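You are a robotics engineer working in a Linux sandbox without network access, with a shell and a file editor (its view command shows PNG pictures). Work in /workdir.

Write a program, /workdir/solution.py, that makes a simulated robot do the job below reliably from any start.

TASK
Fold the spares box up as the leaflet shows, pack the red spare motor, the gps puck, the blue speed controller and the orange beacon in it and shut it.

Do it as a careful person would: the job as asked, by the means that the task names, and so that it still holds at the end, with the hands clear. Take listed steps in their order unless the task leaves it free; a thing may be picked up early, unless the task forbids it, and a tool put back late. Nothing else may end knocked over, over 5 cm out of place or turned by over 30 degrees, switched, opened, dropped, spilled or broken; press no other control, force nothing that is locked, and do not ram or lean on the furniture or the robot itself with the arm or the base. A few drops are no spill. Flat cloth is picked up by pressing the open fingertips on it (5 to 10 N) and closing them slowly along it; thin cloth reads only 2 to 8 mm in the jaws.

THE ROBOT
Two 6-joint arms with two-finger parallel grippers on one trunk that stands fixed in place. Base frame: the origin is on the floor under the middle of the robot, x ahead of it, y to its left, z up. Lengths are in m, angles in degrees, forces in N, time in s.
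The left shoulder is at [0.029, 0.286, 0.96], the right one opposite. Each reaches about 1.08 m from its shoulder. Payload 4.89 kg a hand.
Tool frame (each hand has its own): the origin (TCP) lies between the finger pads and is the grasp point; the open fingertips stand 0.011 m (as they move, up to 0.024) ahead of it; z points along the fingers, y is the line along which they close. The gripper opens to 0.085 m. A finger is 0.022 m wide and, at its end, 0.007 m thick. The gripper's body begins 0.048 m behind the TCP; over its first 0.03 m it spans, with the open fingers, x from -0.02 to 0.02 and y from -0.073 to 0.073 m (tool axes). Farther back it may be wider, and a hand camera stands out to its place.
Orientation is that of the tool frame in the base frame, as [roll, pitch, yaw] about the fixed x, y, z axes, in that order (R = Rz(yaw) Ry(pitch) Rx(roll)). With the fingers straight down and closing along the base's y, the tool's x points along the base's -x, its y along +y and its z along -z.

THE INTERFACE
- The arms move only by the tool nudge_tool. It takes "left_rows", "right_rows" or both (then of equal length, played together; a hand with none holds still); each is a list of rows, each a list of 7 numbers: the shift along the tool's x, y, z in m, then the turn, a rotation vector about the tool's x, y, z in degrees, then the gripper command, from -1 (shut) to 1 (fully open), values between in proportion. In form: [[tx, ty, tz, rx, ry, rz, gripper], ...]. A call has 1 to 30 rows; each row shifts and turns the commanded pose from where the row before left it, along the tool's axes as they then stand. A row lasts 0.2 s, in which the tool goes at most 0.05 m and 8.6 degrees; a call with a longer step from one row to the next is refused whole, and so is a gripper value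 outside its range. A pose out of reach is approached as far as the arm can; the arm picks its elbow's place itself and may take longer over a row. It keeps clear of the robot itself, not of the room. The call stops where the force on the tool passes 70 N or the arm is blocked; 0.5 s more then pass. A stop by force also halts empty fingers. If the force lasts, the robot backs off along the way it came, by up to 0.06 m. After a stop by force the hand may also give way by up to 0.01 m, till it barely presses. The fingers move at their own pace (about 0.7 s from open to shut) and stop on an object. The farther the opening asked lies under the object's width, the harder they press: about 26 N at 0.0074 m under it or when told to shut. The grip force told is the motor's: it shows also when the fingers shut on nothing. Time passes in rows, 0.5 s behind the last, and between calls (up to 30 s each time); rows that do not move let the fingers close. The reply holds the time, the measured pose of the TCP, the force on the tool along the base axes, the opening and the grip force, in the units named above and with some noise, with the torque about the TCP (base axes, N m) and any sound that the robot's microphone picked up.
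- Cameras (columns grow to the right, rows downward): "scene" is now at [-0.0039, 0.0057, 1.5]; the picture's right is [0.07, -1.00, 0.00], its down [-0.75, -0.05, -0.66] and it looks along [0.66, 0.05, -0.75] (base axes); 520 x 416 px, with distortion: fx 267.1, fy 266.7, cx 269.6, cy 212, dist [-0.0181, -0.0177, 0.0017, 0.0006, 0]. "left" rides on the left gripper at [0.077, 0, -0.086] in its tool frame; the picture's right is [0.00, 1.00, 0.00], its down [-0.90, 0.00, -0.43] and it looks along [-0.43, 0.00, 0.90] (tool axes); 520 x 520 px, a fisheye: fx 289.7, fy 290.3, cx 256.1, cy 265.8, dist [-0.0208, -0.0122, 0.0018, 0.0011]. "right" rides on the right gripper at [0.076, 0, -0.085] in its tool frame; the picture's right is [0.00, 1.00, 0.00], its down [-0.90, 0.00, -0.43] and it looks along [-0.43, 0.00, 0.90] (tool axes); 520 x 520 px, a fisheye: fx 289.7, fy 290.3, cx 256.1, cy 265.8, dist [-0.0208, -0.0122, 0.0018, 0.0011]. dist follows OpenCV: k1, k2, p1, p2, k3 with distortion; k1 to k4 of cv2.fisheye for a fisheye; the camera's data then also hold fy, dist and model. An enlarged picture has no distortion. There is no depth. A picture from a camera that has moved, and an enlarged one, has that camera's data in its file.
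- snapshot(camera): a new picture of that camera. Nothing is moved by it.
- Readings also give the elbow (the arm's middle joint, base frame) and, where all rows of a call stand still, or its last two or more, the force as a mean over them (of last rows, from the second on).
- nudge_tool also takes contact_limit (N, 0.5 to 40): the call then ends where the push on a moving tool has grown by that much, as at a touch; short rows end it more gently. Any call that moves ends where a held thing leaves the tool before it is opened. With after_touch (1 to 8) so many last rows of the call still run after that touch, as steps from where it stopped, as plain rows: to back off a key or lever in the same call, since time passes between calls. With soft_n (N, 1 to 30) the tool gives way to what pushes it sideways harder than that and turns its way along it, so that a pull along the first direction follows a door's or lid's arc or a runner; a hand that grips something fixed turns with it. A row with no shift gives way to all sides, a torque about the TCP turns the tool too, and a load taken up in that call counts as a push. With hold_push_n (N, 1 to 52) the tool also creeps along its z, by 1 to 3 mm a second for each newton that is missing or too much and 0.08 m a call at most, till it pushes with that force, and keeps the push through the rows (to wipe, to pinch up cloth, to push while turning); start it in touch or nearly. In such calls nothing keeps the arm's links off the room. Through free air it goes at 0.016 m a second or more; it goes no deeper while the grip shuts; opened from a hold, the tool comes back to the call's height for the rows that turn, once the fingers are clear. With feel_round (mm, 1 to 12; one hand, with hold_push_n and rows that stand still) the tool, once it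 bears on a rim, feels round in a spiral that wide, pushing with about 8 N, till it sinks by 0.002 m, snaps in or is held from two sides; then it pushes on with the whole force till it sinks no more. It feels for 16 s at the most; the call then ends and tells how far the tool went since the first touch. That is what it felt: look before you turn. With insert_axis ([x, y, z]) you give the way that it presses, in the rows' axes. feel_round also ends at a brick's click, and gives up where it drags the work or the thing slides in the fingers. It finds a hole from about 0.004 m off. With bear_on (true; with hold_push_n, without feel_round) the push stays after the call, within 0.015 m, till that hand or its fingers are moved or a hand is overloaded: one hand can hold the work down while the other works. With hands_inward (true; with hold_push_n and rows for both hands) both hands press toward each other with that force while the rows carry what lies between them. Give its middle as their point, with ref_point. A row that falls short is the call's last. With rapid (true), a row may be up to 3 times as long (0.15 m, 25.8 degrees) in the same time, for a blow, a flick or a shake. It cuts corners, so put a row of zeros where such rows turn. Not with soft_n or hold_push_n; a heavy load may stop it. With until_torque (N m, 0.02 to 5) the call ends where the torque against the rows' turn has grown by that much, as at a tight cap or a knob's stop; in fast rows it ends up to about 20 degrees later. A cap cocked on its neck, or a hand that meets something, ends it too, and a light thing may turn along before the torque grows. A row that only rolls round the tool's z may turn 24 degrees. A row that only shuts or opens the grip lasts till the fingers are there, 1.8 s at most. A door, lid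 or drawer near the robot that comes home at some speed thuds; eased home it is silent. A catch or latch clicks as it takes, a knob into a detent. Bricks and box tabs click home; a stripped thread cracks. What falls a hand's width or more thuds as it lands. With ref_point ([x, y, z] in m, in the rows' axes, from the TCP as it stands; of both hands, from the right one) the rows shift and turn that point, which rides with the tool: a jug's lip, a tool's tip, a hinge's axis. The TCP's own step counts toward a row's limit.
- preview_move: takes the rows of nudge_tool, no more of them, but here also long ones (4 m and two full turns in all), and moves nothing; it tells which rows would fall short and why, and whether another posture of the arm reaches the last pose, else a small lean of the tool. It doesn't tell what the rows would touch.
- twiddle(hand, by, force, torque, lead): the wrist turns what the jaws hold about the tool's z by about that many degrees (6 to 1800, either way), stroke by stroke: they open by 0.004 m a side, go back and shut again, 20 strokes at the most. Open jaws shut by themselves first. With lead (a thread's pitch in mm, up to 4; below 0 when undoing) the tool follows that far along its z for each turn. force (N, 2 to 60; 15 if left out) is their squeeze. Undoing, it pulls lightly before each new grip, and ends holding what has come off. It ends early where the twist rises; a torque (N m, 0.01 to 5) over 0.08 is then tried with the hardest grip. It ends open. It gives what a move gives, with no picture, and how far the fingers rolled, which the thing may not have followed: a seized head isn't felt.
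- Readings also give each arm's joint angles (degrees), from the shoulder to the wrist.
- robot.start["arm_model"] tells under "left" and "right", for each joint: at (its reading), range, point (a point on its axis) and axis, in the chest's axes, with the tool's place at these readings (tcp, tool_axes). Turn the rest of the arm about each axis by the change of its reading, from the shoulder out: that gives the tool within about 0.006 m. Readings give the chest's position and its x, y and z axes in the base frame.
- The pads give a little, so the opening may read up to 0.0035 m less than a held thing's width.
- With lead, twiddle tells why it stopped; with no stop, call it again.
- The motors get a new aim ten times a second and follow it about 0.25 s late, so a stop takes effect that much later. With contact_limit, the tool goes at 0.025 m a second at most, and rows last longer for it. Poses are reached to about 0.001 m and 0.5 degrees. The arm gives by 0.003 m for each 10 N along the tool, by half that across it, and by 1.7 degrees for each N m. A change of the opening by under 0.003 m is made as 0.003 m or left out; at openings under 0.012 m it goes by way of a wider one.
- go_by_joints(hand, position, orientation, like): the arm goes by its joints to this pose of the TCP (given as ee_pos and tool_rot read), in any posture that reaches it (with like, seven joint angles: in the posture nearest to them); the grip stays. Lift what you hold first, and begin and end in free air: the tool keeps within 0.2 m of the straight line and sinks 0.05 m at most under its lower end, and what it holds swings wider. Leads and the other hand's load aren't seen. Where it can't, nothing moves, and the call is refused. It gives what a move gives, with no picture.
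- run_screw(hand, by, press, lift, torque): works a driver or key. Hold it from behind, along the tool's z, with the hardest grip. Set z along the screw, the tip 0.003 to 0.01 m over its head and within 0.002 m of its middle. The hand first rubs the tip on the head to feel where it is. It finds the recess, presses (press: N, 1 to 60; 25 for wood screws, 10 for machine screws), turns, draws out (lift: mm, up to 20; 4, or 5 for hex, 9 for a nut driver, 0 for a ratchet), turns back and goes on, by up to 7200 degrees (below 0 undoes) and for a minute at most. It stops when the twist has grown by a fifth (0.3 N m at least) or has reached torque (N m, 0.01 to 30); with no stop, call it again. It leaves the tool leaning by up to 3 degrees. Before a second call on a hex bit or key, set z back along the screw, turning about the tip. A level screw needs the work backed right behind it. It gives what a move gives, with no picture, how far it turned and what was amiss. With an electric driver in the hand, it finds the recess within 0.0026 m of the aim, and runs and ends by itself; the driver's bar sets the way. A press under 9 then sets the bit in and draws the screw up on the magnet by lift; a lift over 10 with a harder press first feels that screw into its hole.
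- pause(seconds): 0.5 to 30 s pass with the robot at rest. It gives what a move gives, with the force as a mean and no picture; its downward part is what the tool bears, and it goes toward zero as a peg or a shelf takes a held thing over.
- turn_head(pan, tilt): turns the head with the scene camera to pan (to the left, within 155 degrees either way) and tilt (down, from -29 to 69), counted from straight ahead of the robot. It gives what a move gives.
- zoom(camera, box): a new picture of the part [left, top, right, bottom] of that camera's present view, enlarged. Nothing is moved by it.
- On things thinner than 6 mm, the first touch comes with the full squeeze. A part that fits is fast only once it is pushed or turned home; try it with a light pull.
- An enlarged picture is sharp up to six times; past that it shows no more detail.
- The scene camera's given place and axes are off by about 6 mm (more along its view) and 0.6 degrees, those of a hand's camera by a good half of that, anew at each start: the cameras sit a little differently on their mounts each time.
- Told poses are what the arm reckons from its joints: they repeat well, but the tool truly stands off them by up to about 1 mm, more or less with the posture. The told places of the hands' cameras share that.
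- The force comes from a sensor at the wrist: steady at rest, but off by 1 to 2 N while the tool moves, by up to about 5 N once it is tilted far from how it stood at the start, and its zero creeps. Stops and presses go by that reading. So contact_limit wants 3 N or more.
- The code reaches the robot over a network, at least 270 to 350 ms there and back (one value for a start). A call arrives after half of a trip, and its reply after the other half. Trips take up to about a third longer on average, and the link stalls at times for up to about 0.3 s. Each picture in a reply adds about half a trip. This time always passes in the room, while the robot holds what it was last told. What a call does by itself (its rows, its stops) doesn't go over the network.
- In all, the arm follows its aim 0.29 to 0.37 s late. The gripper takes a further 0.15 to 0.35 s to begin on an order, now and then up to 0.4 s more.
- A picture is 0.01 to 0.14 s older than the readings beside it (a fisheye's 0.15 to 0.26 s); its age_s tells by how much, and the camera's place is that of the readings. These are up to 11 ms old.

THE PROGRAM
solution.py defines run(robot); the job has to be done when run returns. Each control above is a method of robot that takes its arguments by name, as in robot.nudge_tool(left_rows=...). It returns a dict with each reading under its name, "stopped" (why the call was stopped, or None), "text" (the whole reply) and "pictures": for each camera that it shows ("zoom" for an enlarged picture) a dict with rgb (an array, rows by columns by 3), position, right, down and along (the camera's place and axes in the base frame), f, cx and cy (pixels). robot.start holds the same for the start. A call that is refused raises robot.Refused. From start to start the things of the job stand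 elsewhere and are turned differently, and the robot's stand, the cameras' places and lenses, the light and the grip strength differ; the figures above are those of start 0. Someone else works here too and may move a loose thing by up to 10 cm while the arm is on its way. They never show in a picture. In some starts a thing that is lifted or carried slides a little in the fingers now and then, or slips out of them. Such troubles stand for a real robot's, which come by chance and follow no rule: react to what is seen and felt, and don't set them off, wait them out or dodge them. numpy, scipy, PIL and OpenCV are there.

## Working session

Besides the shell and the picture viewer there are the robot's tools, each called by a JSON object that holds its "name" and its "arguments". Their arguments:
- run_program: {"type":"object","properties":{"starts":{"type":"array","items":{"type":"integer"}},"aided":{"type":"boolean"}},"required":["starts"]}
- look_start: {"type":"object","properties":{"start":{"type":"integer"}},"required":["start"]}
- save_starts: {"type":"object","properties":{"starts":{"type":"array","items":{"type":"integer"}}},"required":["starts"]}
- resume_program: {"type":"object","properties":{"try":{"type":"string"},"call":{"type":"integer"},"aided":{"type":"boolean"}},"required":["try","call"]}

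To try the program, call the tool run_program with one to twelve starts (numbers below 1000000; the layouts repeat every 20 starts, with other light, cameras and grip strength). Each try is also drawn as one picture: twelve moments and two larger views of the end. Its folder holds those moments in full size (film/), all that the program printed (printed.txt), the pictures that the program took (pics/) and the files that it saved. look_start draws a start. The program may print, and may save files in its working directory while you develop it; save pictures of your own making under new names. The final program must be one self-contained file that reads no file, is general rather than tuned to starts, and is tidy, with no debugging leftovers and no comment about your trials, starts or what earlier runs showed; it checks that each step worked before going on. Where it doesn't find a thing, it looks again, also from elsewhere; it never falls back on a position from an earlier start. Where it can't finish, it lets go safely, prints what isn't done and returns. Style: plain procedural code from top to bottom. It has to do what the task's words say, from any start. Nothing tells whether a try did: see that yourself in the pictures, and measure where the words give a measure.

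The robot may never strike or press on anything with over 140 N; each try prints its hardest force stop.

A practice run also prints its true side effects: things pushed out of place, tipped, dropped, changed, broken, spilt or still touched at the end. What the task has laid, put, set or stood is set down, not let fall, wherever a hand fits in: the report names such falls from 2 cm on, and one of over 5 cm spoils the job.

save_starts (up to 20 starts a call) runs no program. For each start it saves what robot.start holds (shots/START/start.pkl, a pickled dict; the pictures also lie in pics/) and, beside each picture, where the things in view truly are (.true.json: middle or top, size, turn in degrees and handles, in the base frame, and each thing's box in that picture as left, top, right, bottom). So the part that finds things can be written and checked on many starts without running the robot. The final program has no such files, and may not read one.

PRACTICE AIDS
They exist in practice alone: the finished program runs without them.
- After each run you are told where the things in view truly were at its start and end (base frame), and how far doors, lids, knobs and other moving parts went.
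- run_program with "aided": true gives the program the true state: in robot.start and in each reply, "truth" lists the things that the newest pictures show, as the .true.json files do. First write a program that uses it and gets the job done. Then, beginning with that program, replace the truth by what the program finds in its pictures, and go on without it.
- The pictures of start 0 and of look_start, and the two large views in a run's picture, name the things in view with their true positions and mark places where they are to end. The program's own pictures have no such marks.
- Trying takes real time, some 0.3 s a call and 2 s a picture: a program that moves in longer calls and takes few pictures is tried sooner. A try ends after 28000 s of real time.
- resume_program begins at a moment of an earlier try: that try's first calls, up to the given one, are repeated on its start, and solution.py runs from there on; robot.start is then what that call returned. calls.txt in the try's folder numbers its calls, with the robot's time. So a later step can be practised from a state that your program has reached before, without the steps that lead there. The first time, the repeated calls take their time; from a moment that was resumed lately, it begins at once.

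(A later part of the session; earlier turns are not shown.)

```bash
cd /workdir && cut -c1-260 runs/038_start19/log.txt | grep -E "SURVEY|CALIB|PRINT|TROUBLE|heard|GOAL|TABLE" ; echo; cut -c1-260 runs/038_start0/log.txt | grep -E "SURVEY|CALIB|PRINT|TROUBLE|heard|GOAL|TABLE"; tail -40 runs/038_start0/log.txt | cut -c1-250
```

```text
[10 17] TABLE {'middle': array([616.,  -2.]), 'half': array([220., 346.]), 'near': np.float64(396.0), 'right': np.float64(-348.0), 'left': np.float64(344.0)}
[11 17] GOAL 554 47 []
[75 113] CALIB at 568,48,177.9 z740.1 ERR 0.6,0.7 max 1.3
[93 158] SURVEY ['side+'] q0.88 at 568,49,177.8 z740.1 side+ 87/86 frontE+ 0/-12 backE+ 0/-12 ERR 0.5,1.0 max 1.1
[110 202] SURVEY ['side-'] q0.78 at 569,48,177.8 z740.1 side+ 87/86 frontE+ 0/-12 backE+ 0/-12 side- 87/86 frontE- 0/-12 backE- 0/-12 ERR 0.4,1.1 max 1.3
[128 246] SURVEY ['front ear+', 'front ear-'] q0.71 at 575,47,176.6 z740.1 side+ 87/80 frontE+ 88/93 backE+ 0/-12 side- 87/82 frontE- 83/84 backE- 0/-12 ERR 0.5,0.5 max 1.2
[146 291] SURVEY ['back ear+', 'back ear-'] q0.83 at 575,47,176.7 z740.1 side+ 87/82 frontE+ 88/93 backE+ 88/89 side- 87/82 frontE- 83/84 backE- 87/87 ERR 0.5,0.8 max 1.5
[176 349] SURVEY ['front'] q0.98 at 576,51,176.9 z740.1 front 90/90 top 85/80 inner 95/99 side+ 90/90 frontE+ 90/90 backE+ 88/89 side- 90/90 frontE- 90/90 backE- 87/? ERR 0.5,0.9 max 1.4
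[180 357] heard: click, click in move:456<move:1245
[185 362] SURVEY ['front'] q0.97 at 576,50,177.0 z740.1 front 89/89 top 88/88 inner 91/91 side+ 90/90 frontE+ 90/90 backE+ 88/89 side- 90/90 frontE- 90/90 backE- 87/86 ERR 0.7,1.1 max 1.4
[202 398] SURVEY ['floor'] q0.97 at 576,51,177.1 z740.1 front 89/89 top 88/88 inner 91/91 side+ 90/90 frontE+ 90/90 backE+ 88/88 side- 90/90 frontE- 90/90 backE- 87/86 tilt 39/39 ERR 0.9,1.3 max 1.5
[215 435] travel:502<stand_back:608 |l 51.0,205.3,123.1 e 0.0,0.0,0.0 F -0.3,1.5,-1.0 w54 |r -141.1,211.5,138.6 e 0.0,0.0,0.0 F -0.2,0.2,-0.7 w0 TROUBLE stopped in row 3 (left hand): the held thing left the tool; the commanded pose is now the measured one 
[215 435] PRINT Stopped: stopped in row 3 (left hand): the held thing left the tool; the commanded pose is now the measured one. Not done: fold the lid, pack the spares, shut the box.

[10 18] TABLE {'middle': array([620.,  -4.]), 'half': array([220., 344.]), 'near': np.float64(400.0), 'right': np.float64(-348.0), 'left': np.float64(340.0)}
[11 18] GOAL 558 -63 ['blue', 'orange']
[87 161] CALIB at 571,-54,2.0 z739.6 ERR 0.6,1.6 max 2.1
[105 207] SURVEY ['side+'] q0.81 at 572,-54,2.0 z739.6 side+ 87/86 frontE+ 0/-12 backE+ 0/-12 ERR 0.4,1.7 max 2.0
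[122 251] SURVEY ['side-'] q0.75 at 573,-53,1.9 z739.6 side+ 87/86 frontE+ 0/-12 backE+ 0/-12 side- 87/87 frontE- 0/-12 backE- 0/-12 ERR 1.1,1.2 max 2.5
[137 293] travel:502<stand_back:608 |l -0.2,133.7,96.2 e 0.0,0.0,0.0 F -0.7,-0.2,-1.0 w85 |r -66.1,-106.2,104.0 e 0.0,0.0,0.0 F -0.2,0.7,-0.3 w0 TROUBLE stopped in row 3 (left hand): the held thing left the tool; the commanded pose is now the measured one 
[137 293] PRINT Stopped: stopped in row 3 (left hand): the held thing left the tool; the commanded pose is now the measured one. Not done: fold the tray, fold the lid, pack the spares, shut the box.
[138 293] let_go:1195<run:1210 |l -0.2,133.7,96.2 e 0.0,0.0,0.0 F -0.7,-0.2,-1.0 w85 |r -66.1,-106.2,104.0 e 0.0,0.0,0.0 F -0.2,0.7,-0.3 w0 TROUBLE nudge_tool was refused: 1.0047058823529413 is not a number from -1 to 1 
[130 271] fold_ears:955<insist:1143 |l F 0.0,5.5,20.1 |r 63.8,-45.5,20.2 e 1.2,-0.6,0.2 F -1.3,-0.3,-0.2 w0
[132 278] fold_ears:957<insist:1143 |l F 0.0,5.7,20.3 |r 67.6,-106.9,20.0 e 0.8,-0.4,-0.0 F -0.8,0.9,-0.6 w0
[133 280] travel:502<fold_ears:954 |l F -0.4,4.2,19.1 |r -136.6,-111.7,41.4 e -8.0,-0.6,21.4 F -15.4,-3.4,38.9 w0
[134 285] fold_ears:955<insist:1143 |l F 4.9,6.5,20.2 |r -62.3,-45.7,21.1 e 0.3,-0.8,1.1 F -1.8,-1.3,2.4 w0
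[136 292] fold_ears:957<insist:1143 |l F 3.5,1.7,19.4 |r -66.7,-106.6,20.7 e 0.2,-0.1,0.7 F -1.8,1.8,0.2 w0
[137 293] travel:502<stand_back:608 |l -0.2,133.7,96.2 e 0.0,0.0,0.0 F -0.7,-0.2,-1.0 w85 |r -66.1,-106.2,104.0 e 0.0,0.0,0.0 F -0.2,0.7,-0.3 w0 TROUBLE stopped in row 3 (left hand): the held thing left the tool; the commanded pose is now the measure
[137 293] PRINT Stopped: stopped in row 3 (left hand): the held thing left the tool; the commanded pose is now the measured one. Not done: fold the tray, fold the lid, pack the spares, shut the box.
[138 293] let_go:1195<run:1210 |l -0.2,133.7,96.2 e 0.0,0.0,0.0 F -0.7,-0.2,-1.0 w85 |r -66.1,-106.2,104.0 e 0.0,0.0,0.0 F -0.2,0.7,-0.3 w0 TROUBLE nudge_tool was refused: 1.0047058823529413 is not a number from -1 to 1 
[138 293] Traceback (most recent call last):
  File "solution.py", line 361, in call
    reply = getattr(robot, control)(**arguments)
           ~~~~~~~~~~~~^^
Refused: 1.0047058823529413 is not a number from -1 to 1

During handling of the above exception, another exception occurred:

Traceback (most recent call last):
  File "solution.py", line 1289, in run
    try: _run(robot)
         ~~~~^^^^^^^
  File "solution.py", line 1210, in run
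    let_go()
    ~~~~~~^^
  File "solution.py", line 1195, in let_go
    move({hand: raised(AIM[hand], 260) for hand in HANDS})
    ~~~~^^^^^^^^^^^^^^^^^^^^^^^^^^^^^^^^^^^^^^^^^^^^^^^^^^
  File "solution.py", line 1245, in move
    res=_move(ways,**k); return res
  File "solution.py", line 456, in move
    reply = call('nudge_tool', **{hand + '_rows': rows(AIM[hand], parts[hand]) for hand in ways}, **options)
  File "solution.py", line 1231, in call
    r=_call(control,**a)
  File "solution.py", line 363, in call
    raise Trouble(f'{control} was refused: {refusal}')
<run_path>.Trouble: nudge_tool was refused: 1.0047058823529413 is not a number from -1 to 1
```

```bash
cd /workdir && sed -n '/^\[11 /,/^\[137 /p' runs/038_start0/log.txt | cut -c1-210 | awk 'NR>55' | head -90
```

```text
[53 105] set_down:799<put_aside:836 |l -31.8,362.3,63.8 e -0.1,-0.2,-0.5 F -0.3,-0.7,-0.5 w40
[54 108] travel:502<stand_aside:840 |l 207.4,476.6,238.4 e 0.6,-0.8,-1.6 F -0.5,0.4,-0.8 w0 |r 255.7,-321.3,240.0 e 0.0,-0.2,-0.0 F 0.1,0.6,-0.6 w0
[55 108] SPARE red scene True at 708,-283 err -20.5,0.3,-0.0 true [0.729, -0.283, 0.751] tilt 0
[55 108] SPARE white scene True at 518,-301 err -13.9,2.2,0.0 true [0.532, -0.303, 0.749] tilt 0
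[55 108] SPARE blue scene True at 685,287 err -8.6,-13.1,-1.6 true [0.694, 0.3, 0.748] tilt 0
[55 108] SPARE orange scene True at 499,289 err -2.6,-9.9,-24.6 true [0.502, 0.299, 0.749] tilt 0
[56 108] locate at 685,-64,3.5 z739.6 ERR 12.4,-8.0 max 15.0
[57 113] travel:502<approach:625 |l 0.2,179.9,67.4 e 0.2,-0.0,1.2 F -0.3,0.3,0.5 w0 |r 0.0,-44.9,65.5 e 0.0,0.3,-0.7 F -0.1,0.7,-0.2 w0
[58 113] locate at 685,-64,3.5 z739.6 ERR 12.1,-8.3 max 14.7
[59 115] approach:631<slide_box:872 |l 0.0,179.7,11.3 e 0.0,-0.2,1.3 F -0.6,-0.4,0.2 w0 |r -0.0,-45.0,9.4 e -0.1,0.1,-0.6 F -0.2,0.5,-0.5 w0
[60 117] slide_box:873<get_ready:1161 |l 0.0,179.7,3.2 e 0.0,-0.2,2.7 F 0.4,0.8,2.8 w0 |r -0.1,-44.9,3.1 e -0.1,0.1,2.6 F 0.4,0.2,6.0 w0
[61 124] slide_box:882<get_ready:1161 |l 113.9,188.5,3.2 e -1.8,-0.1,2.7 F -3.1,0.9,8.6 w0 |r 127.8,-35.8,3.1 e -1.8,0.1,2.6 F -3.5,0.4,5.0 w0
[62 126] slide_box:883<get_ready:1161 |l 114.9,188.7,70.3 e -0.9,0.1,-0.2 F 0.4,0.2,-0.0 w0 |r 128.2,-36.0,70.5 e -1.5,-0.1,-0.0 F 0.0,0.2,-0.1 w0
[64 126] locate at 602,-63,2.5 z739.6 ERR 9.4,-7.7 max 11.9
[65 129] travel:502<approach:625 |l -0.0,179.9,66.5 e -0.0,-0.1,0.3 F 0.5,0.1,0.1 w0 |r 0.6,-45.0,65.9 e 0.5,0.1,-0.3 F 0.1,-0.4,-0.3 w0
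[66 129] locate at 602,-62,2.5 z739.6 ERR 9.7,-7.2 max 12.2
[67 131] approach:631<slide_box:872 |l -0.2,179.9,10.7 e -0.2,-0.1,0.7 F -0.1,-0.0,-0.3 w0 |r 0.3,-45.1,10.3 e 0.2,0.1,0.3 F -0.0,0.4,0.0 w0
[68 133] slide_box:873<get_ready:1161 |l -0.5,179.9,3.3 e -0.4,-0.1,2.8 F 0.4,1.0,5.4 w0 |r 0.1,-45.1,2.9 e 0.0,0.0,2.4 F 0.8,-0.4,6.8 w0
[69 137] slide_box:882<get_ready:1161 |l 48.5,181.6,3.2 e -0.2,-0.4,2.7 F -3.3,0.6,4.5 w0 |r 61.2,-42.5,3.1 e -0.9,0.1,2.6 F -2.6,-0.1,6.0 w0
[70 139] slide_box:883<get_ready:1161 |l 49.3,181.6,70.5 e 0.5,-0.4,-0.0 F -0.4,0.1,-1.0 w0 |r 62.8,-42.2,70.3 e 0.6,0.4,-0.2 F 0.1,0.2,-0.5 w0
[72 139] locate at 565,-62,2.0 z739.6 ERR 9.0,-6.9 max 11.8
[73 142] travel:502<approach:625 |l -0.2,180.4,66.7 e -0.2,0.4,0.5 F 0.1,0.5,0.2 w0 |r -0.5,-45.6,66.2 e -0.5,-0.6,0.0 F 0.5,0.2,-0.7 w0
[74 142] locate at 565,-62,2.0 z739.6 ERR 9.1,-6.8 max 12.0
[75 144] approach:631<slide_box:872 |l -0.4,180.3,10.9 e -0.4,0.4,0.9 F 0.3,0.1,-0.1 w0 |r 0.2,-45.1,10.5 e 0.3,-0.0,0.5 F -0.7,0.8,0.8 w0
[76 146] slide_box:873<get_ready:1161 |l -0.1,180.5,3.0 e -0.1,0.5,2.5 F 0.9,0.8,6.0 w0 |r -0.6,-45.4,3.0 e -0.5,-0.4,2.5 F 0.7,-0.6,4.5 w0
[77 148] slide_box:882<get_ready:1161 |l 0.4,179.5,3.1 e -0.2,0.7,2.6 F -0.1,1.5,5.8 w0 |r 9.0,-46.4,3.1 e -2.1,-0.4,2.6 F -3.8,0.1,6.6 w0
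[78 150] slide_box:883<get_ready:1161 |l 0.9,179.3,70.4 e 0.3,0.5,-0.1 F 0.3,-0.0,-0.5 w0 |r 11.1,-46.6,69.8 e -0.2,-0.7,-0.7 F -0.1,0.5,-0.7 w0
[80 150] locate at 562,-63,1.5 z739.6 ERR 9.0,-6.7 max 11.9
[81 156] travel:502<calibrate:669 |l -30.8,195.6,179.6 e -0.8,0.7,-0.4 F -0.1,0.1,-0.8 w0 |r -29.6,-64.5,180.4 e 0.4,0.6,0.4 F -0.3,0.7,-0.1 w0
[84 161] travel:502<stand_back:608 |l -0.8,190.4,185.3 e -0.9,0.4,0.3 F -0.2,0.1,-0.1 w0 |r 0.7,-39.0,185.4 e 0.8,1.1,0.4 F -0.7,-0.2,-0.6 w0
[87 161] CALIB at 571,-54,2.0 z739.6 ERR 0.6,1.6 max 2.1
[87 161] scene -1.3,5.1,9.0,-0.2,-0.2,0.4 left 0.5,-1.1,0.8,-0.0,0.0,0.3 right 3.1,3.2,-9.0,-0.1,-0.2,0.6
[88 166] travel:502<approach:625 |l -29.1,-0.1,100.5 e 1.4,-0.2,-0.5 F -0.3,1.1,1.0 w85 |r 156.6,-1.1,86.4 e 0.1,-1.2,0.2 F -0.1,0.2,-0.5 w0
[89 166] locate at 571,-54,2.0 z739.6 ERR 1.3,1.2 max 2.1
[90 169] approach:631<fold_flap:918 |l -29.3,-0.0,17.3 e 1.2,-0.1,-0.3 F -0.7,0.5,0.3 w85 |r 156.7,-0.9,8.4 e 0.2,-1.0,0.4 F -0.6,0.2,-0.4 w0
[91 171] hold_down:519<fold_flap:919 |l -29.3,0.0,9.0 e 1.2,0.0,0.0 F -0.7,0.6,1.7 w85 True
[92 173] hold_down:523<fold_flap:919 |l -28.8,-0.4,8.0 e -1.7,-0.5,11.6 F 0.3,3.9,28.7 w86
[93 175] hold_down:524<fold_flap:919 |l -28.9,-0.4,7.9 e -1.7,-0.5,11.5 F 3.3,5.8,39.1 w86
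[94 176] rest:470<meet_edge:902 |l F 3.9,6.1,41.2 |r 157.1,-0.5,8.5 e 0.6,-0.6,0.5 F -0.5,0.0,-0.4 w0
[95 179] touch_down:529<meet_edge:904 |l F 3.8,6.2,41.0 |r 157.5,-0.3,0.4 e 1.0,-0.4,0.0 F -0.7,0.4,0.1 w0 True
[96 182] meet_edge:905<fold_flap:921 |l F 3.6,5.8,41.0 |r 150.4,-0.7,0.3 e 0.9,-0.8,-0.1 F 0.3,0.6,0.5 w0
[97 184] push_until:542<meet_edge:906 |l F 2.9,5.5,40.5 |r 150.2,-0.6,0.4 e 3.5,-0.7,-0.0 F 8.8,0.1,3.4 w0
[98 186] push_until:542<meet_edge:906 |l F 2.5,5.1,40.2 |r 150.2,-0.7,0.3 e 4.5,-0.7,-0.1 F 11.5,0.3,4.3 w0
[99 190] fold_flap:926<fold_side:936 |l F 0.1,2.5,41.6 |r 70.8,-0.4,25.1 e 2.8,-0.5,3.5 F 9.0,-0.9,13.2 w0
[101 201] fold_flap:928<fold_side:936 |l F 0.9,2.1,42.4 |r 151.3,-1.8,40.8 e 0.6,-1.9,-1.2 F -0.3,0.4,-0.7 w0
[102 207] travel:502<stand_back:608 |l 0.1,189.8,178.4 e 0.0,-0.3,-6.6 F -0.1,-0.4,-0.0 w0 |r 0.1,-40.7,184.1 e -0.0,-0.8,-0.9 F -0.1,0.4,-0.4 w0
[105 207] SURVEY ['side+'] q0.81 at 572,-54,2.0 z739.6 side+ 87/86 frontE+ 0/-12 backE+ 0/-12 ERR 0.4,1.7 max 2.0
[106 213] travel:502<approach:625 |l -155.3,-0.1,86.4 e 1.3,-0.1,0.2 F 0.4,-0.5,-0.3 w0 |r 30.2,-0.2,100.9 e -0.2,-0.2,-0.1 F 0.6,0.3,-1.3 w85
[107 213] locate at 572,-54,2.1 z739.6 side+ 87/86 frontE+ 0/-12 backE+ 0/-12 ERR 0.8,1.3 max 1.5
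[108 215] approach:631<fold_flap:918 |l -156.6,-0.4,8.3 e -0.0,-0.4,0.3 F 0.1,-0.1,-0.6 w0 |r 29.8,-0.0,17.2 e -0.7,-0.0,-0.4 F 0.7,0.1,-1.6 w85
[109 217] hold_down:519<fold_flap:919 |r 29.7,-0.1,8.7 e -0.7,-0.1,0.0 F 0.9,0.3,0.1 w85 True
[110 219] hold_down:523<fold_flap:919 |r 28.7,0.4,8.0 e 1.7,0.4,11.8 F 11.4,-0.1,27.4 w86
[111 221] hold_down:524<fold_flap:919 |r 28.5,0.5,7.8 e 1.5,0.5,11.6 F 13.3,-1.7,38.9 w86
[112 224] rest:470<meet_edge:902 |l -156.4,-0.5,8.7 e 0.3,-0.5,0.7 F -0.3,-0.0,-0.4 w0 |r F 12.9,-1.9,41.2
[113 226] touch_down:529<meet_edge:904 |l -156.9,-0.6,0.2 e -0.3,-0.6,0.0 F 1.1,-0.2,0.6 w0 |r F 11.5,-2.1,40.9 True
[114 228] meet_edge:905<fold_flap:921 |l -153.6,-0.1,1.2 e -3.7,-0.1,1.0 F -8.9,-1.4,-0.3 w0 |r F 10.9,-2.0,41.5
[115 230] push_until:542<meet_edge:906 |l -153.6,-0.1,1.4 e -5.0,0.0,1.2 F -12.0,-2.1,-0.4 w0 |r F 11.1,-1.8,41.5
[116 235] fold_flap:926<fold_side:936 |l -73.1,-0.2,27.0 e -4.7,-0.1,5.4 F -11.4,0.7,10.3 w0 |r F 10.2,-1.8,40.9
[118 245] fold_flap:928<fold_side:936 |l -150.2,-0.7,41.3 e 0.6,-0.7,-0.7 F 0.1,-0.6,-0.5 w0 |r F 10.2,-1.0,41.0
[119 251] travel:502<stand_back:608 |l 1.1,189.6,183.5 e 1.1,-0.3,-1.5 F -0.1,-0.3,-0.4 w0 |r -0.9,-39.9,178.6 e -0.8,0.1,-6.4 F -0.3,0.4,-0.1 w0
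[122 251] SURVEY ['side-'] q0.75 at 573,-53,1.9 z739.6 side+ 87/86 frontE+ 0/-12 backE+ 0/-12 side- 87/87 frontE- 0/-12 backE- 0/-12 ERR 1.1,1.2 max 2.5
[123 257] travel:502<approach:625 |l 0.3,134.6,100.6 e 0.4,0.2,0.7 F -0.3,0.4,-0.6 w85 |r 128.9,-111.5,86.5 e 0.9,-0.5,0.3 F -0.4,0.4,0.0 w0
[124 257] locate at 573,-54,2.1 z739.6 side+ 87/86 frontE+ 0/-12 backE+ 0/-12 side- 87/? backE- 0/-12 ERR 0.6,1.1 max 2.0
[125 259] approach:631<fold_ears:951 |l -0.4,134.6,15.1 e -0.3,0.2,0.3 F -0.3,-0.2,-0.8 w85 |r 128.7,-111.5,86.5 e 0.7,-0.5,0.3 F -0.3,0.3,-0.1 w0
[126 261] hold_down:519<fold_ears:952 |l -0.8,134.7,6.3 e -0.8,0.3,0.0 F -0.1,-0.1,0.5 w85 True
[127 263] hold_down:523<fold_ears:952 |l -0.8,134.6,5.9 e -0.7,1.1,6.2 F 3.6,3.5,14.2 w86
[128 265] hold_down:524<fold_ears:952 |l -0.8,134.5,5.7 e -0.8,1.0,6.0 F 4.8,3.8,18.7 w86
[129 266] travel:502<fold_ears:954 |l F 4.5,3.6,19.0 |r 129.3,-111.3,20.2 e 1.3,-0.2,0.2 F -1.0,0.4,0.2 w0
[130 271] fold_ears:955<insist:1143 |l F 0.0,5.5,20.1 |r 63.8,-45.5,20.2 e 1.2,-0.6,0.2 F -1.3,-0.3,-0.2 w0
[132 278] fold_ears:957<insist:1143 |l F 0.0,5.7,20.3 |r 67.6,-106.9,20.0 e 0.8,-0.4,-0.0 F -0.8,0.9,-0.6 w0
[133 280] travel:502<fold_ears:954 |l F -0.4,4.2,19.1 |r -136.6,-111.7,41.4 e -8.0,-0.6,21.4 F -15.4,-3.4,38.9 w0
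[134 285] fold_ears:955<insist:1143 |l F 4.9,6.5,20.2 |r -62.3,-45.7,21.1 e 0.3,-0.8,1.1 F -1.8,-1.3,2.4 w0
[136 292] fold_ears:957<insist:1143 |l F 3.5,1.7,19.4 |r -66.7,-106.6,20.7 e 0.2,-0.1,0.7 F -1.8,1.8,0.2 w0
[137 293] travel:502<stand_back:608 |l -0.2,133.7,96.2 e 0.0,0.0,0.0 F -0.7,-0.2,-1.0 w85 |r -66.1,-106.2,104.0 e 0.0,0.0,0.0 F -0.2,0.7,-0.3 w0 TROUBLE stopped in row 3 (left hand): the held thing left the too
```

```bash
cd /workdir && grep -E "locate|slide_box|GOAL|PRINT" runs/038_start6/log.txt | cut -c1-200 | head -60; grep -E "locate|slide_box:8|GOAL" runs/038_start19/log.txt | cut -c1-200 | head -40
```

```text
[6 9] locate at 472,-31,148.3 z736.2 ERR -4.4,-12.1 max 12.7
[11 18] GOAL 505 -5 ['red']
[23 41] locate at 470,-30,148.3 z740.4 ERR -1.1,-11.3 max 11.5
[25 47] locate at 469,-30,148.3 z740.4 ERR -1.6,-11.4 max 12.1
[26 49] approach:631<slide_box:872 |l -0.4,-45.1,9.8 e -0.5,-0.2,-0.2 F -0.2,-0.5,0.7 w0 |r 0.3,181.3,9.2 e 0.3,1.2,-0.8 F -0.1,0.1,-0.1 w0
[27 51] slide_box:873<get_ready:1161 |l 0.2,-44.9,3.1 e 0.1,0.1,2.6 F 1.0,-0.7,7.2 w0 |r 0.0,181.6,2.7 e 0.0,1.6,2.2 F 0.6,1.3,9.3 w0
[28 58] slide_box:882<get_ready:1161 |l 6.7,-78.0,2.9 e -0.1,0.3,2.4 F 0.0,0.7,6.3 w0 |r -111.6,114.7,2.8 e -0.2,1.6,2.3 F 1.4,1.4,5.5 w0
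[29 60] slide_box:883<get_ready:1161 |l 6.9,-78.7,70.6 e 0.1,-0.3,0.1 F 0.3,-0.2,-0.1 w0 |r -111.4,114.6,71.9 e 0.1,1.4,1.4 F 0.3,0.2,-0.2 w0
[31 60] locate at 499,-20,158.2 z740.4 ERR -3.5,-11.1 max 11.5
[33 63] locate at 498,-20,158.2 z740.4 ERR -3.3,-10.7 max 11.2
[34 65] approach:631<slide_box:872 |l -0.1,-44.8,10.5 e -0.1,0.3,0.5 F 0.0,0.0,-0.1 w0 |r 0.1,179.5,9.6 e 0.2,-0.5,-0.4 F 0.1,-0.2,0.2 w0
[35 66] slide_box:873<get_ready:1161 |l -0.0,-45.0,2.8 e -0.0,0.1,2.3 F 0.9,-0.5,5.4 w0 |r 0.4,179.7,2.9 e 0.4,-0.3,2.4 F 1.2,0.7,7.5 w0
[36 72] slide_box:882<get_ready:1161 |l 20.5,-60.6,3.0 e -0.6,0.2,2.5 F -1.7,0.1,7.4 w0 |r -89.1,135.0,2.7 e -0.0,-0.3,2.2 F 2.6,2.9,6.2 w0
[37 74] slide_box:883<get_ready:1161 |l 21.0,-60.8,70.2 e -0.2,-0.1,-0.3 F 0.3,-0.1,-0.1 w0 |r -89.1,134.7,71.2 e -0.0,-0.7,0.7 F 0.5,0.0,-0.1 w0
[39 74] locate at 506,-10,165.6 z740.4 ERR -4.6,-10.4 max 11.1
[41 77] locate at 506,-10,165.6 z740.4 ERR -4.4,-10.0 max 10.4
[42 79] approach:631<slide_box:872 |l 0.7,-45.1,10.1 e 0.6,-0.1,0.1 F -0.0,-0.3,0.7 w0 |r -0.4,179.9,9.9 e -0.4,-0.1,-0.1 F 0.3,-0.2,0.4 w0
[43 81] slide_box:873<get_ready:1161 |l 0.5,-45.2,2.8 e 0.4,-0.1,2.3 F 0.5,-0.7,5.6 w0 |r -0.6,180.2,2.8 e -0.5,0.2,2.3 F 1.4,1.4,6.9 w0
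[44 85] slide_box:882<get_ready:1161 |l 16.5,-49.2,2.9 e -0.9,0.1,2.4 F -2.6,-1.0,6.2 w0 |r -57.7,162.8,2.7 e -0.3,-0.2,2.2 F 1.9,0.2,5.1 w0
[45 87] slide_box:883<get_ready:1161 |l 17.9,-49.2,70.8 e 0.4,0.1,0.3 F 0.1,-0.1,0.1 w0 |r -56.9,163.3,71.3 e 0.4,0.3,0.8 F 0.6,-0.2,0.1 w0
[47 87] locate at 505,-8,168.7 z740.4 ERR -5.5,-10.1 max 10.4
[49 90] locate at 505,-8,168.7 z740.4 ERR -5.1,-9.9 max 10.4
[50 92] approach:631<slide_box:872 |l 0.3,-44.8,10.0 e 0.2,0.3,-0.0 F -0.4,-0.3,0.6 w0 |r -0.6,180.4,9.9 e -0.6,0.4,-0.1 F 0.5,-0.2,0.1 w0
[51 94] slide_box:873<get_ready:1161 |l 0.4,-44.8,3.2 e 0.3,0.2,2.7 F 1.0,-0.8,6.0 w0 |r -0.6,180.3,2.7 e -0.5,0.3,2.2 F 1.3,1.1,6.3 w0
[52 97] slide_box:882<get_ready:1161 |l 11.3,-47.1,2.8 e -1.5,-0.0,2.3 F -3.2,-1.0,7.0 w0 |r -46.3,169.8,2.6 e 0.1,-0.2,2.1 F 3.9,0.5,6.8 w0
[53 99] slide_box:883<get_ready:1161 |l 12.7,-46.8,69.7 e -0.2,0.2,-0.8 F 0.1,-0.1,0.1 w0 |r -46.7,170.0,71.2 e -0.1,0.1,0.7 F 0.6,-0.0,0.4 w0
[55 99] locate at 505,-7,172.0 z740.4 ERR -5.9,-9.7 max 10.2
[57 102] locate at 505,-6,172.0 z740.4 ERR -5.4,-9.6 max 10.1
[58 104] approach:631<slide_box:872 |l -0.1,-44.8,11.1 e -0.2,0.2,1.1 F -0.3,-0.5,0.4 w0 |r 0.5,179.8,10.2 e 0.5,-0.2,0.2 F 0.3,-0.8,-0.2 w0
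[59 106] slide_box:873<get_ready:1161 |l -0.5,-44.7,3.0 e -0.6,0.2,2.5 F 0.7,-0.5,4.2 w0 |r -0.4,179.8,2.5 e -0.3,-0.2,2.0 F 0.5,0.5,5.9 w0
[60 109] slide_box:882<get_ready:1161 |l 8.0,-46.6,2.9 e -1.0,-0.5,2.4 F -2.5,0.7,5.0 w0 |r -33.9,174.0,2.9 e -0.7,-0.7,2.4 F 1.5,-0.2,2.8 w0
[61 111] slide_box:883<get_ready:1161 |l 9.2,-46.8,70.4 e 0.1,-0.6,-0.1 F 0.1,-0.3,0.1 w0 |r -33.6,174.2,71.0 e -0.3,-0.6,0.5 F 0.3,-0.4,0.0 w0
[63 111] locate at 505,-5,174.2 z740.4 ERR -5.7,-9.3 max 9.7
[65 114] locate at 505,-5,174.2 z740.4 ERR -5.9,-9.3 max 9.8
[66 116] approach:631<slide_box:872 |l -0.5,-44.9,10.1 e -0.5,0.3,0.1 F -0.3,0.5,0.6 w0 |r 0.4,179.5,10.6 e 0.5,-0.5,0.6 F 0.0,-0.4,0.0 w0
[67 117] slide_box:873<get_ready:1161 |l -0.4,-44.8,2.9 e -0.4,0.4,2.4 F 1.3,-1.2,5.9 w0 |r 0.2,179.6,2.7 e 0.3,-0.4,2.2 F 2.1,0.7,5.6 w0
[68 120] slide_box:882<get_ready:1161 |l 4.4,-44.3,3.0 e -1.5,0.6,2.5 F -3.2,-0.1,5.6 w0 |r -24.5,177.8,2.7 e 0.3,-0.2,2.2 F 2.0,-0.3,2.9 w0
[69 122] slide_box:883<get_ready:1161 |l 5.4,-44.2,70.4 e -0.6,0.7,-0.1 F -0.1,0.0,0.0 w0 |r -24.4,178.0,71.4 e 0.3,0.0,0.9 F 0.8,-0.6,0.3 w0
[71 122] locate at 506,-6,176.1 z740.4 ERR -6.0,-9.1 max 9.5
[73 125] locate at 506,-6,176.1 z740.4 ERR -5.9,-9.1 max 9.5
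[74 127] approach:631<slide_box:872 |l 0.0,-44.9,9.8 e -0.0,0.1,-0.2 F -0.2,-0.1,0.4 w0 |r -0.7,179.6,9.6 e -0.7,-0.4,-0.4 F 0.2,-0.3,0.6 w0
[75 129] slide_box:873<get_ready:1161 |l 0.2,-44.7,2.9 e 0.2,0.3,2.4 F 1.5,-0.5,6.8 w0 |r -0.4,179.6,2.6 e -0.3,-0.4,2.1 F 1.4,0.3,5.3 w0
[76 130] slide_box:882<get_ready:1161 |l 4.4,-45.9,3.0 e -0.6,-0.4,2.5 F -2.8,0.4,4.3 w0 |r -15.3,178.2,2.8 e 0.3,-0.3,2.3 F 3.4,0.3,5.3 w0
[77 132] slide_box:883<get_ready:1161 |l 5.4,-45.9,70.3 e 0.3,-0.4,-0.2 F 0.2,0.2,0.1 w0 |r -15.8,178.7,71.2 e -0.3,0.2,0.7 F 0.5,-0.4,-0.0 w0
[79 132] locate at 506,-5,177.3 z740.4 ERR -6.3,-9.3 max 9.7
[81 135] locate at 506,-5,177.3 z740.4 ERR -6.3,-9.4 max 9.8
[82 137] approach:631<slide_box:872 |l -0.2,-44.8,10.0 e -0.2,0.3,-0.0 F 0.2,0.0,0.6 w0 |r -0.6,179.8,10.3 e -0.6,-0.2,0.3 F 0.0,-0.5,0.1 w0
[83 139] slide_box:873<get_ready:1161 |l 0.0,-44.6,2.9 e -0.0,0.5,2.4 F 1.1,-1.1,6.1 w0 |r 0.1,179.7,2.9 e 0.1,-0.3,2.4 F 0.9,0.2,6.3 w0
[84 141] slide_box:882<get_ready:1161 |l 3.2,-44.4,3.0 e -0.5,0.7,2.5 F -2.7,-0.8,7.2 w0 |r -10.8,179.3,2.9 e -0.1,-0.1,2.4 F 2.3,-0.5,5.7 w0
[85 143] slide_box:883<get_ready:1161 |l 3.7,-45.2,69.9 e -0.2,-0.2,-0.6 F 0.4,-0.2,0.1 w0 |r -10.7,179.4,70.9 e -0.0,-0.0,0.4 F 0.3,-0.4,0.2 w0
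[86 143] PRINT Stopped: the box does not slide into place. Not done: lay the box ready, fold the tray, fold the lid, pack the spares, shut the box.
[6 8] locate at 546,47,159.1 z732.8 ERR 7.9,5.9 max 8.4
[11 17] GOAL 554 47 []
[12 17] locate at 541,48,159.2 z740.1 ERR 11.9,6.7 max 13.3
[14 23] locate at 541,48,159.1 z740.1 ERR 11.7,6.4 max 13.1
[15 25] approach:631<slide_box:872 |l 0.4,-46.1,9.4 e 0.3,-1.1,-0.6 F -0.3,0.1,0.5 w0 |r 0.1,179.6,9.9 e 0.1,-0.5,-0.1 F -0.1,-0.6,1.0 w0
[16 27] slide_box:873<get_ready:1161 |l 0.2,-46.0,2.7 e 0.2,-1.0,2.2 F 1.6,-0.8,6.8 w0 |r 0.1,179.6,2.6 e 0.1,-0.4,2.1 F 1.0,0.4,5.3 w0
[17 32] slide_box:882<get_ready:1161 |l 4.2,-46.3,2.6 e -0.1,-1.4,2.1 F 0.4,-0.3,7.4 w0 |r -100.7,153.6,2.5 e 1.0,0.0,2.0 F 3.8,1.2,7.0 w0
[18 34] slide_box:883<get_ready:1161 |l 4.2,-46.2,70.2 e -0.1,-1.3,-0.3 F -0.1,-0.2,-0.1 w0 |r -101.5,153.7,71.1 e 0.2,0.0,0.6 F 0.1,-0.6,0.3 w0
[20 34] locate at 548,49,165.2 z740.1 ERR 12.8,5.1 max 14.4
[22 38] locate at 548,49,165.2 z740.1 ERR 12.8,5.1 max 14.4
[23 39] approach:631<slide_box:872 |l 0.3,-44.6,10.6 e 0.2,0.4,0.6 F 0.2,-0.0,1.2 w0 |r -0.4,179.9,10.0 e -0.3,0.0,-0.0 F -0.4,-0.3,0.4 w0
[24 41] slide_box:873<get_ready:1161 |l 0.3,-44.8,2.8 e 0.3,0.2,2.3 F 1.0,-0.4,5.8 w0 |r -1.0,179.6,2.5 e -0.8,-0.3,2.0 F 0.5,0.2,5.7 w0
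[25 46] slide_box:882<get_ready:1161 |l 7.2,-41.9,2.7 e -0.1,-0.5,2.2 F -2.2,-0.5,4.8 w0 |r -69.0,170.0,2.6 e 0.5,0.1,2.1 F 2.8,0.4,4.7 w0
[26 48] slide_box:883<get_ready:1161 |l 7.9,-41.7,70.3 e 0.6,-0.2,-0.2 F 0.0,-0.3,-0.3 w0 |r -69.7,169.8,71.3 e -0.1,-0.0,0.8 F 0.2,-0.5,0.3 w0
[28 48] locate at 551,49,169.0 z740.1 ERR 13.2,3.8 max 14.3
[30 50] locate at 551,49,169.1 z740.1 ERR 13.1,3.8 max 14.3
[31 52] approach:631<slide_box:872 |l -0.5,-44.7,10.0 e -0.6,0.3,-0.0 F 0.2,-0.6,0.7 w0 |r -0.1,180.2,10.0 e -0.1,0.2,-0.0 F -0.0,0.2,0.8 w0
[32 54] slide_box:873<get_ready:1161 |l 0.3,-44.5,2.8 e 0.3,0.5,2.3 F 0.5,-0.5,5.1 w0 |r 0.1,180.1,2.6 e 0.1,-0.0,2.1 F 0.9,0.4,7.2 w0
[33 58] slide_box:882<get_ready:1161 |l 5.4,-41.4,2.9 e -1.1,0.3,2.4 F -1.7,-1.6,4.3 w0 |r -50.4,176.1,2.5 e 0.4,0.2,2.0 F 4.8,1.4,7.4 w0
[34 60] slide_box:883<get_ready:1161 |l 6.6,-41.2,70.1 e 0.1,0.4,-0.4 F 0.2,-0.9,-0.2 w0 |r -51.1,175.6,70.8 e -0.2,-0.4,0.3 F 0.0,-0.3,0.2 w0
[36 60] locate at 553,48,172.8 z740.1 ERR 13.6,3.2 max 14.8
[38 62] locate at 553,48,172.8 z740.1 ERR 13.5,3.3 max 14.7
[39 64] approach:631<slide_box:872 |l 0.6,-44.5,9.9 e 0.6,0.5,-0.1 F -0.3,-0.3,0.4 w0 |r 0.0,180.6,9.4 e 0.0,0.5,-0.6 F 0.1,-0.1,0.7 w0
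[40 66] slide_box:873<get_ready:1161 |l -0.6,-44.4,2.7 e -0.5,0.6,2.2 F 0.1,-0.4,4.0 w0 |r -0.6,180.4,2.5 e -0.6,0.3,2.0 F 1.4,0.6,6.4 w0
[41 69] slide_box:882<get_ready:1161 |l 5.0,-42.8,2.7 e -1.2,-0.3,2.2 F -2.2,-0.8,5.6 w0 |r -31.0,179.6,2.6 e 0.9,0.4,2.1 F 3.2,-1.2,6.7 w0
[42 71] slide_box:883<get_ready:1161 |l 6.2,-42.5,69.8 e -0.2,0.0,-0.7 F 0.2,-0.5,-0.4 w0 |r -32.0,179.8,71.1 e 0.1,0.6,0.6 F 0.4,-0.3,0.3 w0
[44 71] locate at 554,48,175.2 z740.1 ERR 13.6,2.6 max 14.3
[46 73] locate at 554,48,175.2 z740.1 ERR 13.6,2.7 max 14.4
[47 75] approach:631<slide_box:872 |l -0.1,-44.3,10.2 e -0.1,0.7,0.2 F -0.2,-0.5,0.6 w0 |r -0.1,179.8,10.1 e -0.2,-0.2,0.1 F 0.0,-0.5,0.4 w0
[48 77] slide_box:873<get_ready:1161 |l -0.5,-44.1,3.0 e -0.4,0.9,2.5 F 1.0,-0.4,4.6 w0 |r 0.2,180.0,2.7 e 0.2,-0.0,2.2 F 0.8,0.3,6.1 w0
[49 80] slide_box:882<get_ready:1161 |l 3.2,-43.2,2.9 e -1.6,-0.3,2.4 F -3.0,-2.7,6.6 w0 |r -18.6,180.6,2.6 e 1.6,-0.2,2.1 F 3.5,-0.2,6.8 w0
[50 82] slide_box:883<get_ready:1161 |l 4.9,-43.3,70.3 e -0.0,-0.4,-0.2 F 0.0,-0.5,0.1 w0 |r -20.0,180.5,70.7 e 0.2,-0.3,0.2 F 0.1,-0.3,0.1 w0
[52 82] locate at 554,48,176.9 z740.1 ERR 13.6,2.4 max 14.4
[54 84] locate at 554,48,176.9 z740.1 ERR 13.6,2.3 max 14.4
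[55 86] approach:631<slide_box:872 |l 0.7,-44.6,9.7 e 0.6,0.4,-0.3 F -0.5,-0.2,0.2 w0 |r -0.5,180.3,9.8 e -0.4,0.3,-0.2 F 0.0,-0.2,0.8 w0
[56 88] slide_box:873<get_ready:1161 |l 0.1,-44.6,2.8 e -0.0,0.4,2.3 F -0.1,-1.0,6.2 w0 |r -0.2,180.3,2.6 e -0.0,0.3,2.1 F 1.1,0.4,7.1 w0
[57 90] slide_box:882<get_ready:1161 |l 2.3,-43.6,2.7 e -1.4,-0.0,2.2 F -2.8,-2.2,5.8 w0 |r -11.8,180.8,2.7 e 1.0,-0.0,2.2 F 3.0,-0.4,6.0 w0
[58 92] slide_box:883<get_ready:1161 |l 3.8,-43.5,69.9 e 0.0,0.1,-0.6 F 0.0,-0.3,-0.4 w0 |r -12.6,180.8,70.4 e 0.2,-0.1,-0.1 F 0.4,-0.1,0.2 w0
[60 92] locate at 554,48,177.8 z740.1 ERR 13.6,2.4 max 14.6
[62 95] locate at 554,48,177.8 z740.1 ERR 13.6,2.5 max 14.6
```

```bash
cd /workdir && ls runs/038_start0 runs/038_start0/film runs/038_start0/pics | head -150; grep -E "fold_ears" runs/038_start2/log.txt | cut -c1-200
```

```text
runs/038_start0:
calls.txt
film
film.png
log.txt
pics
printed.txt
solution.py
st_003.pkl
st_004.pkl
st_006.pkl
st_010.pkl
st_011.pkl
st_013.pkl
st_022.pkl
st_024.pkl
st_033.pkl
st_035.pkl
st_044.pkl
st_046.pkl
st_055.pkl
st_056.pkl
st_058.pkl
st_063.pkl
st_064.pkl
st_066.pkl
st_071.pkl
st_072.pkl
st_074.pkl
st_079.pkl
st_080.pkl
st_082.pkl
st_083.pkl
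st_085.pkl
st_086.pkl
st_087.pkl
st_089.pkl
st_103.pkl
st_104.pkl
st_105.pkl
st_107.pkl
st_120.pkl
st_121.pkl
st_122.pkl
st_124.pkl

runs/038_start0/film:
00_0s.png
01_18s.png
02_36s.png
03_54s.png
04_75s.png
05_92s.png
06_124s.png
07_148s.png
08_176s.png
09_213s.png
10_257s.png
11_294s.png

runs/038_start0/pics:
000_left.json
000_left.png
000_right.json
000_right.png
000_scene.json
000_scene.png
003_scene.json
003_scene.png
004_zoom.json
004_zoom.png
006_zoom.json
006_zoom.png
012_zoom.json
012_zoom.png
013_zoom.json
013_zoom.png
016_left.json
016_left.png
027_zoom.json
027_zoom.png
030_left.json
030_left.png
042_zoom.json
042_zoom.png
045_left.json
045_left.png
057_zoom.json
057_zoom.png
059_left.json
059_left.png
071_zoom.json
071_zoom.png
072_zoom.json
072_zoom.png
075_zoom.json
075_zoom.png
081_zoom.json
081_zoom.png
082_zoom.json
082_zoom.png
084_zoom.json
084_zoom.png
091_zoom.json
091_zoom.png
092_zoom.json
092_zoom.png
094_zoom.json
094_zoom.png
100_zoom.json
100_zoom.png
101_zoom.json
101_zoom.png
104_left.json
104_left.png
105_right.json
105_right.png
107_left.json
107_left.png
108_right.json
108_right.png
109_zoom.json
109_zoom.png
112_zoom.json
112_zoom.png
129_zoom.json
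129_zoom.png
130_left.json
130_left.png
131_right.json
131_right.png
134_zoom.json
134_zoom.png
149_zoom.json
149_zoom.png
150_left.json
150_left.png
151_right.json
151_right.png
154_zoom.json
154_zoom.png
[74 147] approach:631<fold_ears:951 |l 127.7,-110.9,86.3 e -0.2,0.1,0.1 F -0.3,0.2,0.2 w0 |r -0.7,134.6,14.7 e -0.7,0.2,-0.1 F 0.4,-0.3,0.2 w85
[75 149] hold_down:519<fold_ears:952 |r -1.6,134.9,6.1 e -1.6,0.5,0.0 F 0.5,-0.3,0.5 w85 True
[76 150] hold_down:523<fold_ears:952 |r -1.6,134.7,5.6 e -1.6,1.2,6.1 F 4.0,3.1,14.6 w86
[77 152] hold_down:524<fold_ears:952 |r -1.7,134.7,5.4 e -1.7,1.2,5.9 F 4.8,3.6,19.4 w86
[78 154] travel:502<fold_ears:954 |l 128.1,-110.3,19.9 e 0.2,0.7,-0.1 F 0.0,0.0,0.8 w0 |r F 4.8,2.7,20.2
[79 158] fold_ears:955<insist:1143 |l 62.3,-44.4,20.7 e -0.1,0.4,0.7 F -1.0,0.2,0.4 w0 |r F 0.4,3.1,18.4
[81 165] fold_ears:957<insist:1143 |l 66.5,-105.5,21.0 e -0.2,0.9,1.0 F -0.2,0.3,0.2 w0 |r F 1.0,4.6,21.1
[82 167] travel:502<fold_ears:954 |l -128.0,-110.5,21.7 e 0.1,0.5,1.7 F -0.1,0.7,0.8 w0 |r F 0.8,3.2,19.1
[83 172] fold_ears:955<insist:1143 |l -62.4,-43.9,20.9 e 0.3,0.9,0.9 F 0.2,0.1,0.6 w0 |r F 1.2,3.5,21.0
[85 178] fold_ears:957<insist:1143 |l -66.9,-105.7,21.6 e 0.1,0.8,1.6 F 0.1,0.8,-0.3 w0 |r F 1.5,4.1,21.0
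[92 191] approach:631<fold_ears:951 |l 0.5,-134.5,15.0 e 0.5,-0.1,0.2 F -0.3,0.5,1.1 w85 |r 127.4,110.4,85.6 e -0.5,-0.6,-0.6 F 0.2,-0.1,-0.2 w0
[93 193] hold_down:519<fold_ears:952 |l 0.4,-134.6,5.9 e 0.4,-0.2,0.0 F 0.1,0.7,2.5 w85 True
[94 195] hold_down:523<fold_ears:952 |l 0.0,-134.7,5.3 e -0.0,-1.2,6.0 F 2.9,1.3,16.7 w86
[95 196] hold_down:524<fold_ears:952 |l 0.0,-134.7,5.2 e -0.0,-1.2,5.9 F 1.4,1.1,19.1 w86
[96 198] travel:502<fold_ears:954 |l F 2.0,1.5,20.2 |r 127.6,110.6,19.6 e -0.4,-0.4,-0.4 F 0.3,0.1,0.1 w0
[97 202] fold_ears:955<insist:1143 |l F 0.9,1.5,19.3 |r 62.3,44.1,19.8 e -0.2,-0.7,-0.2 F -0.7,0.2,-0.1 w0
[99 209] fold_ears:957<insist:1143 |l F 1.2,0.7,19.1 |r 66.3,106.2,20.1 e -0.4,-0.2,0.1 F -0.1,-0.5,-0.5 w0
[100 212] travel:502<fold_ears:954 |l F 1.1,1.0,19.9 |r -128.8,110.4,20.0 e -0.8,-0.6,-0.0 F -0.2,-0.0,0.4 w0
[101 216] fold_ears:955<insist:1143 |l F 1.3,1.6,19.7 |r -62.7,44.5,19.9 e -0.1,-0.3,-0.1 F 0.5,0.5,-0.3 w0
[103 223] fold_ears:957<insist:1143 |l F 1.9,0.2,20.3 |r -67.3,105.5,20.1 e -0.4,-1.0,0.1 F 0.2,-0.6,-0.3 w0
```

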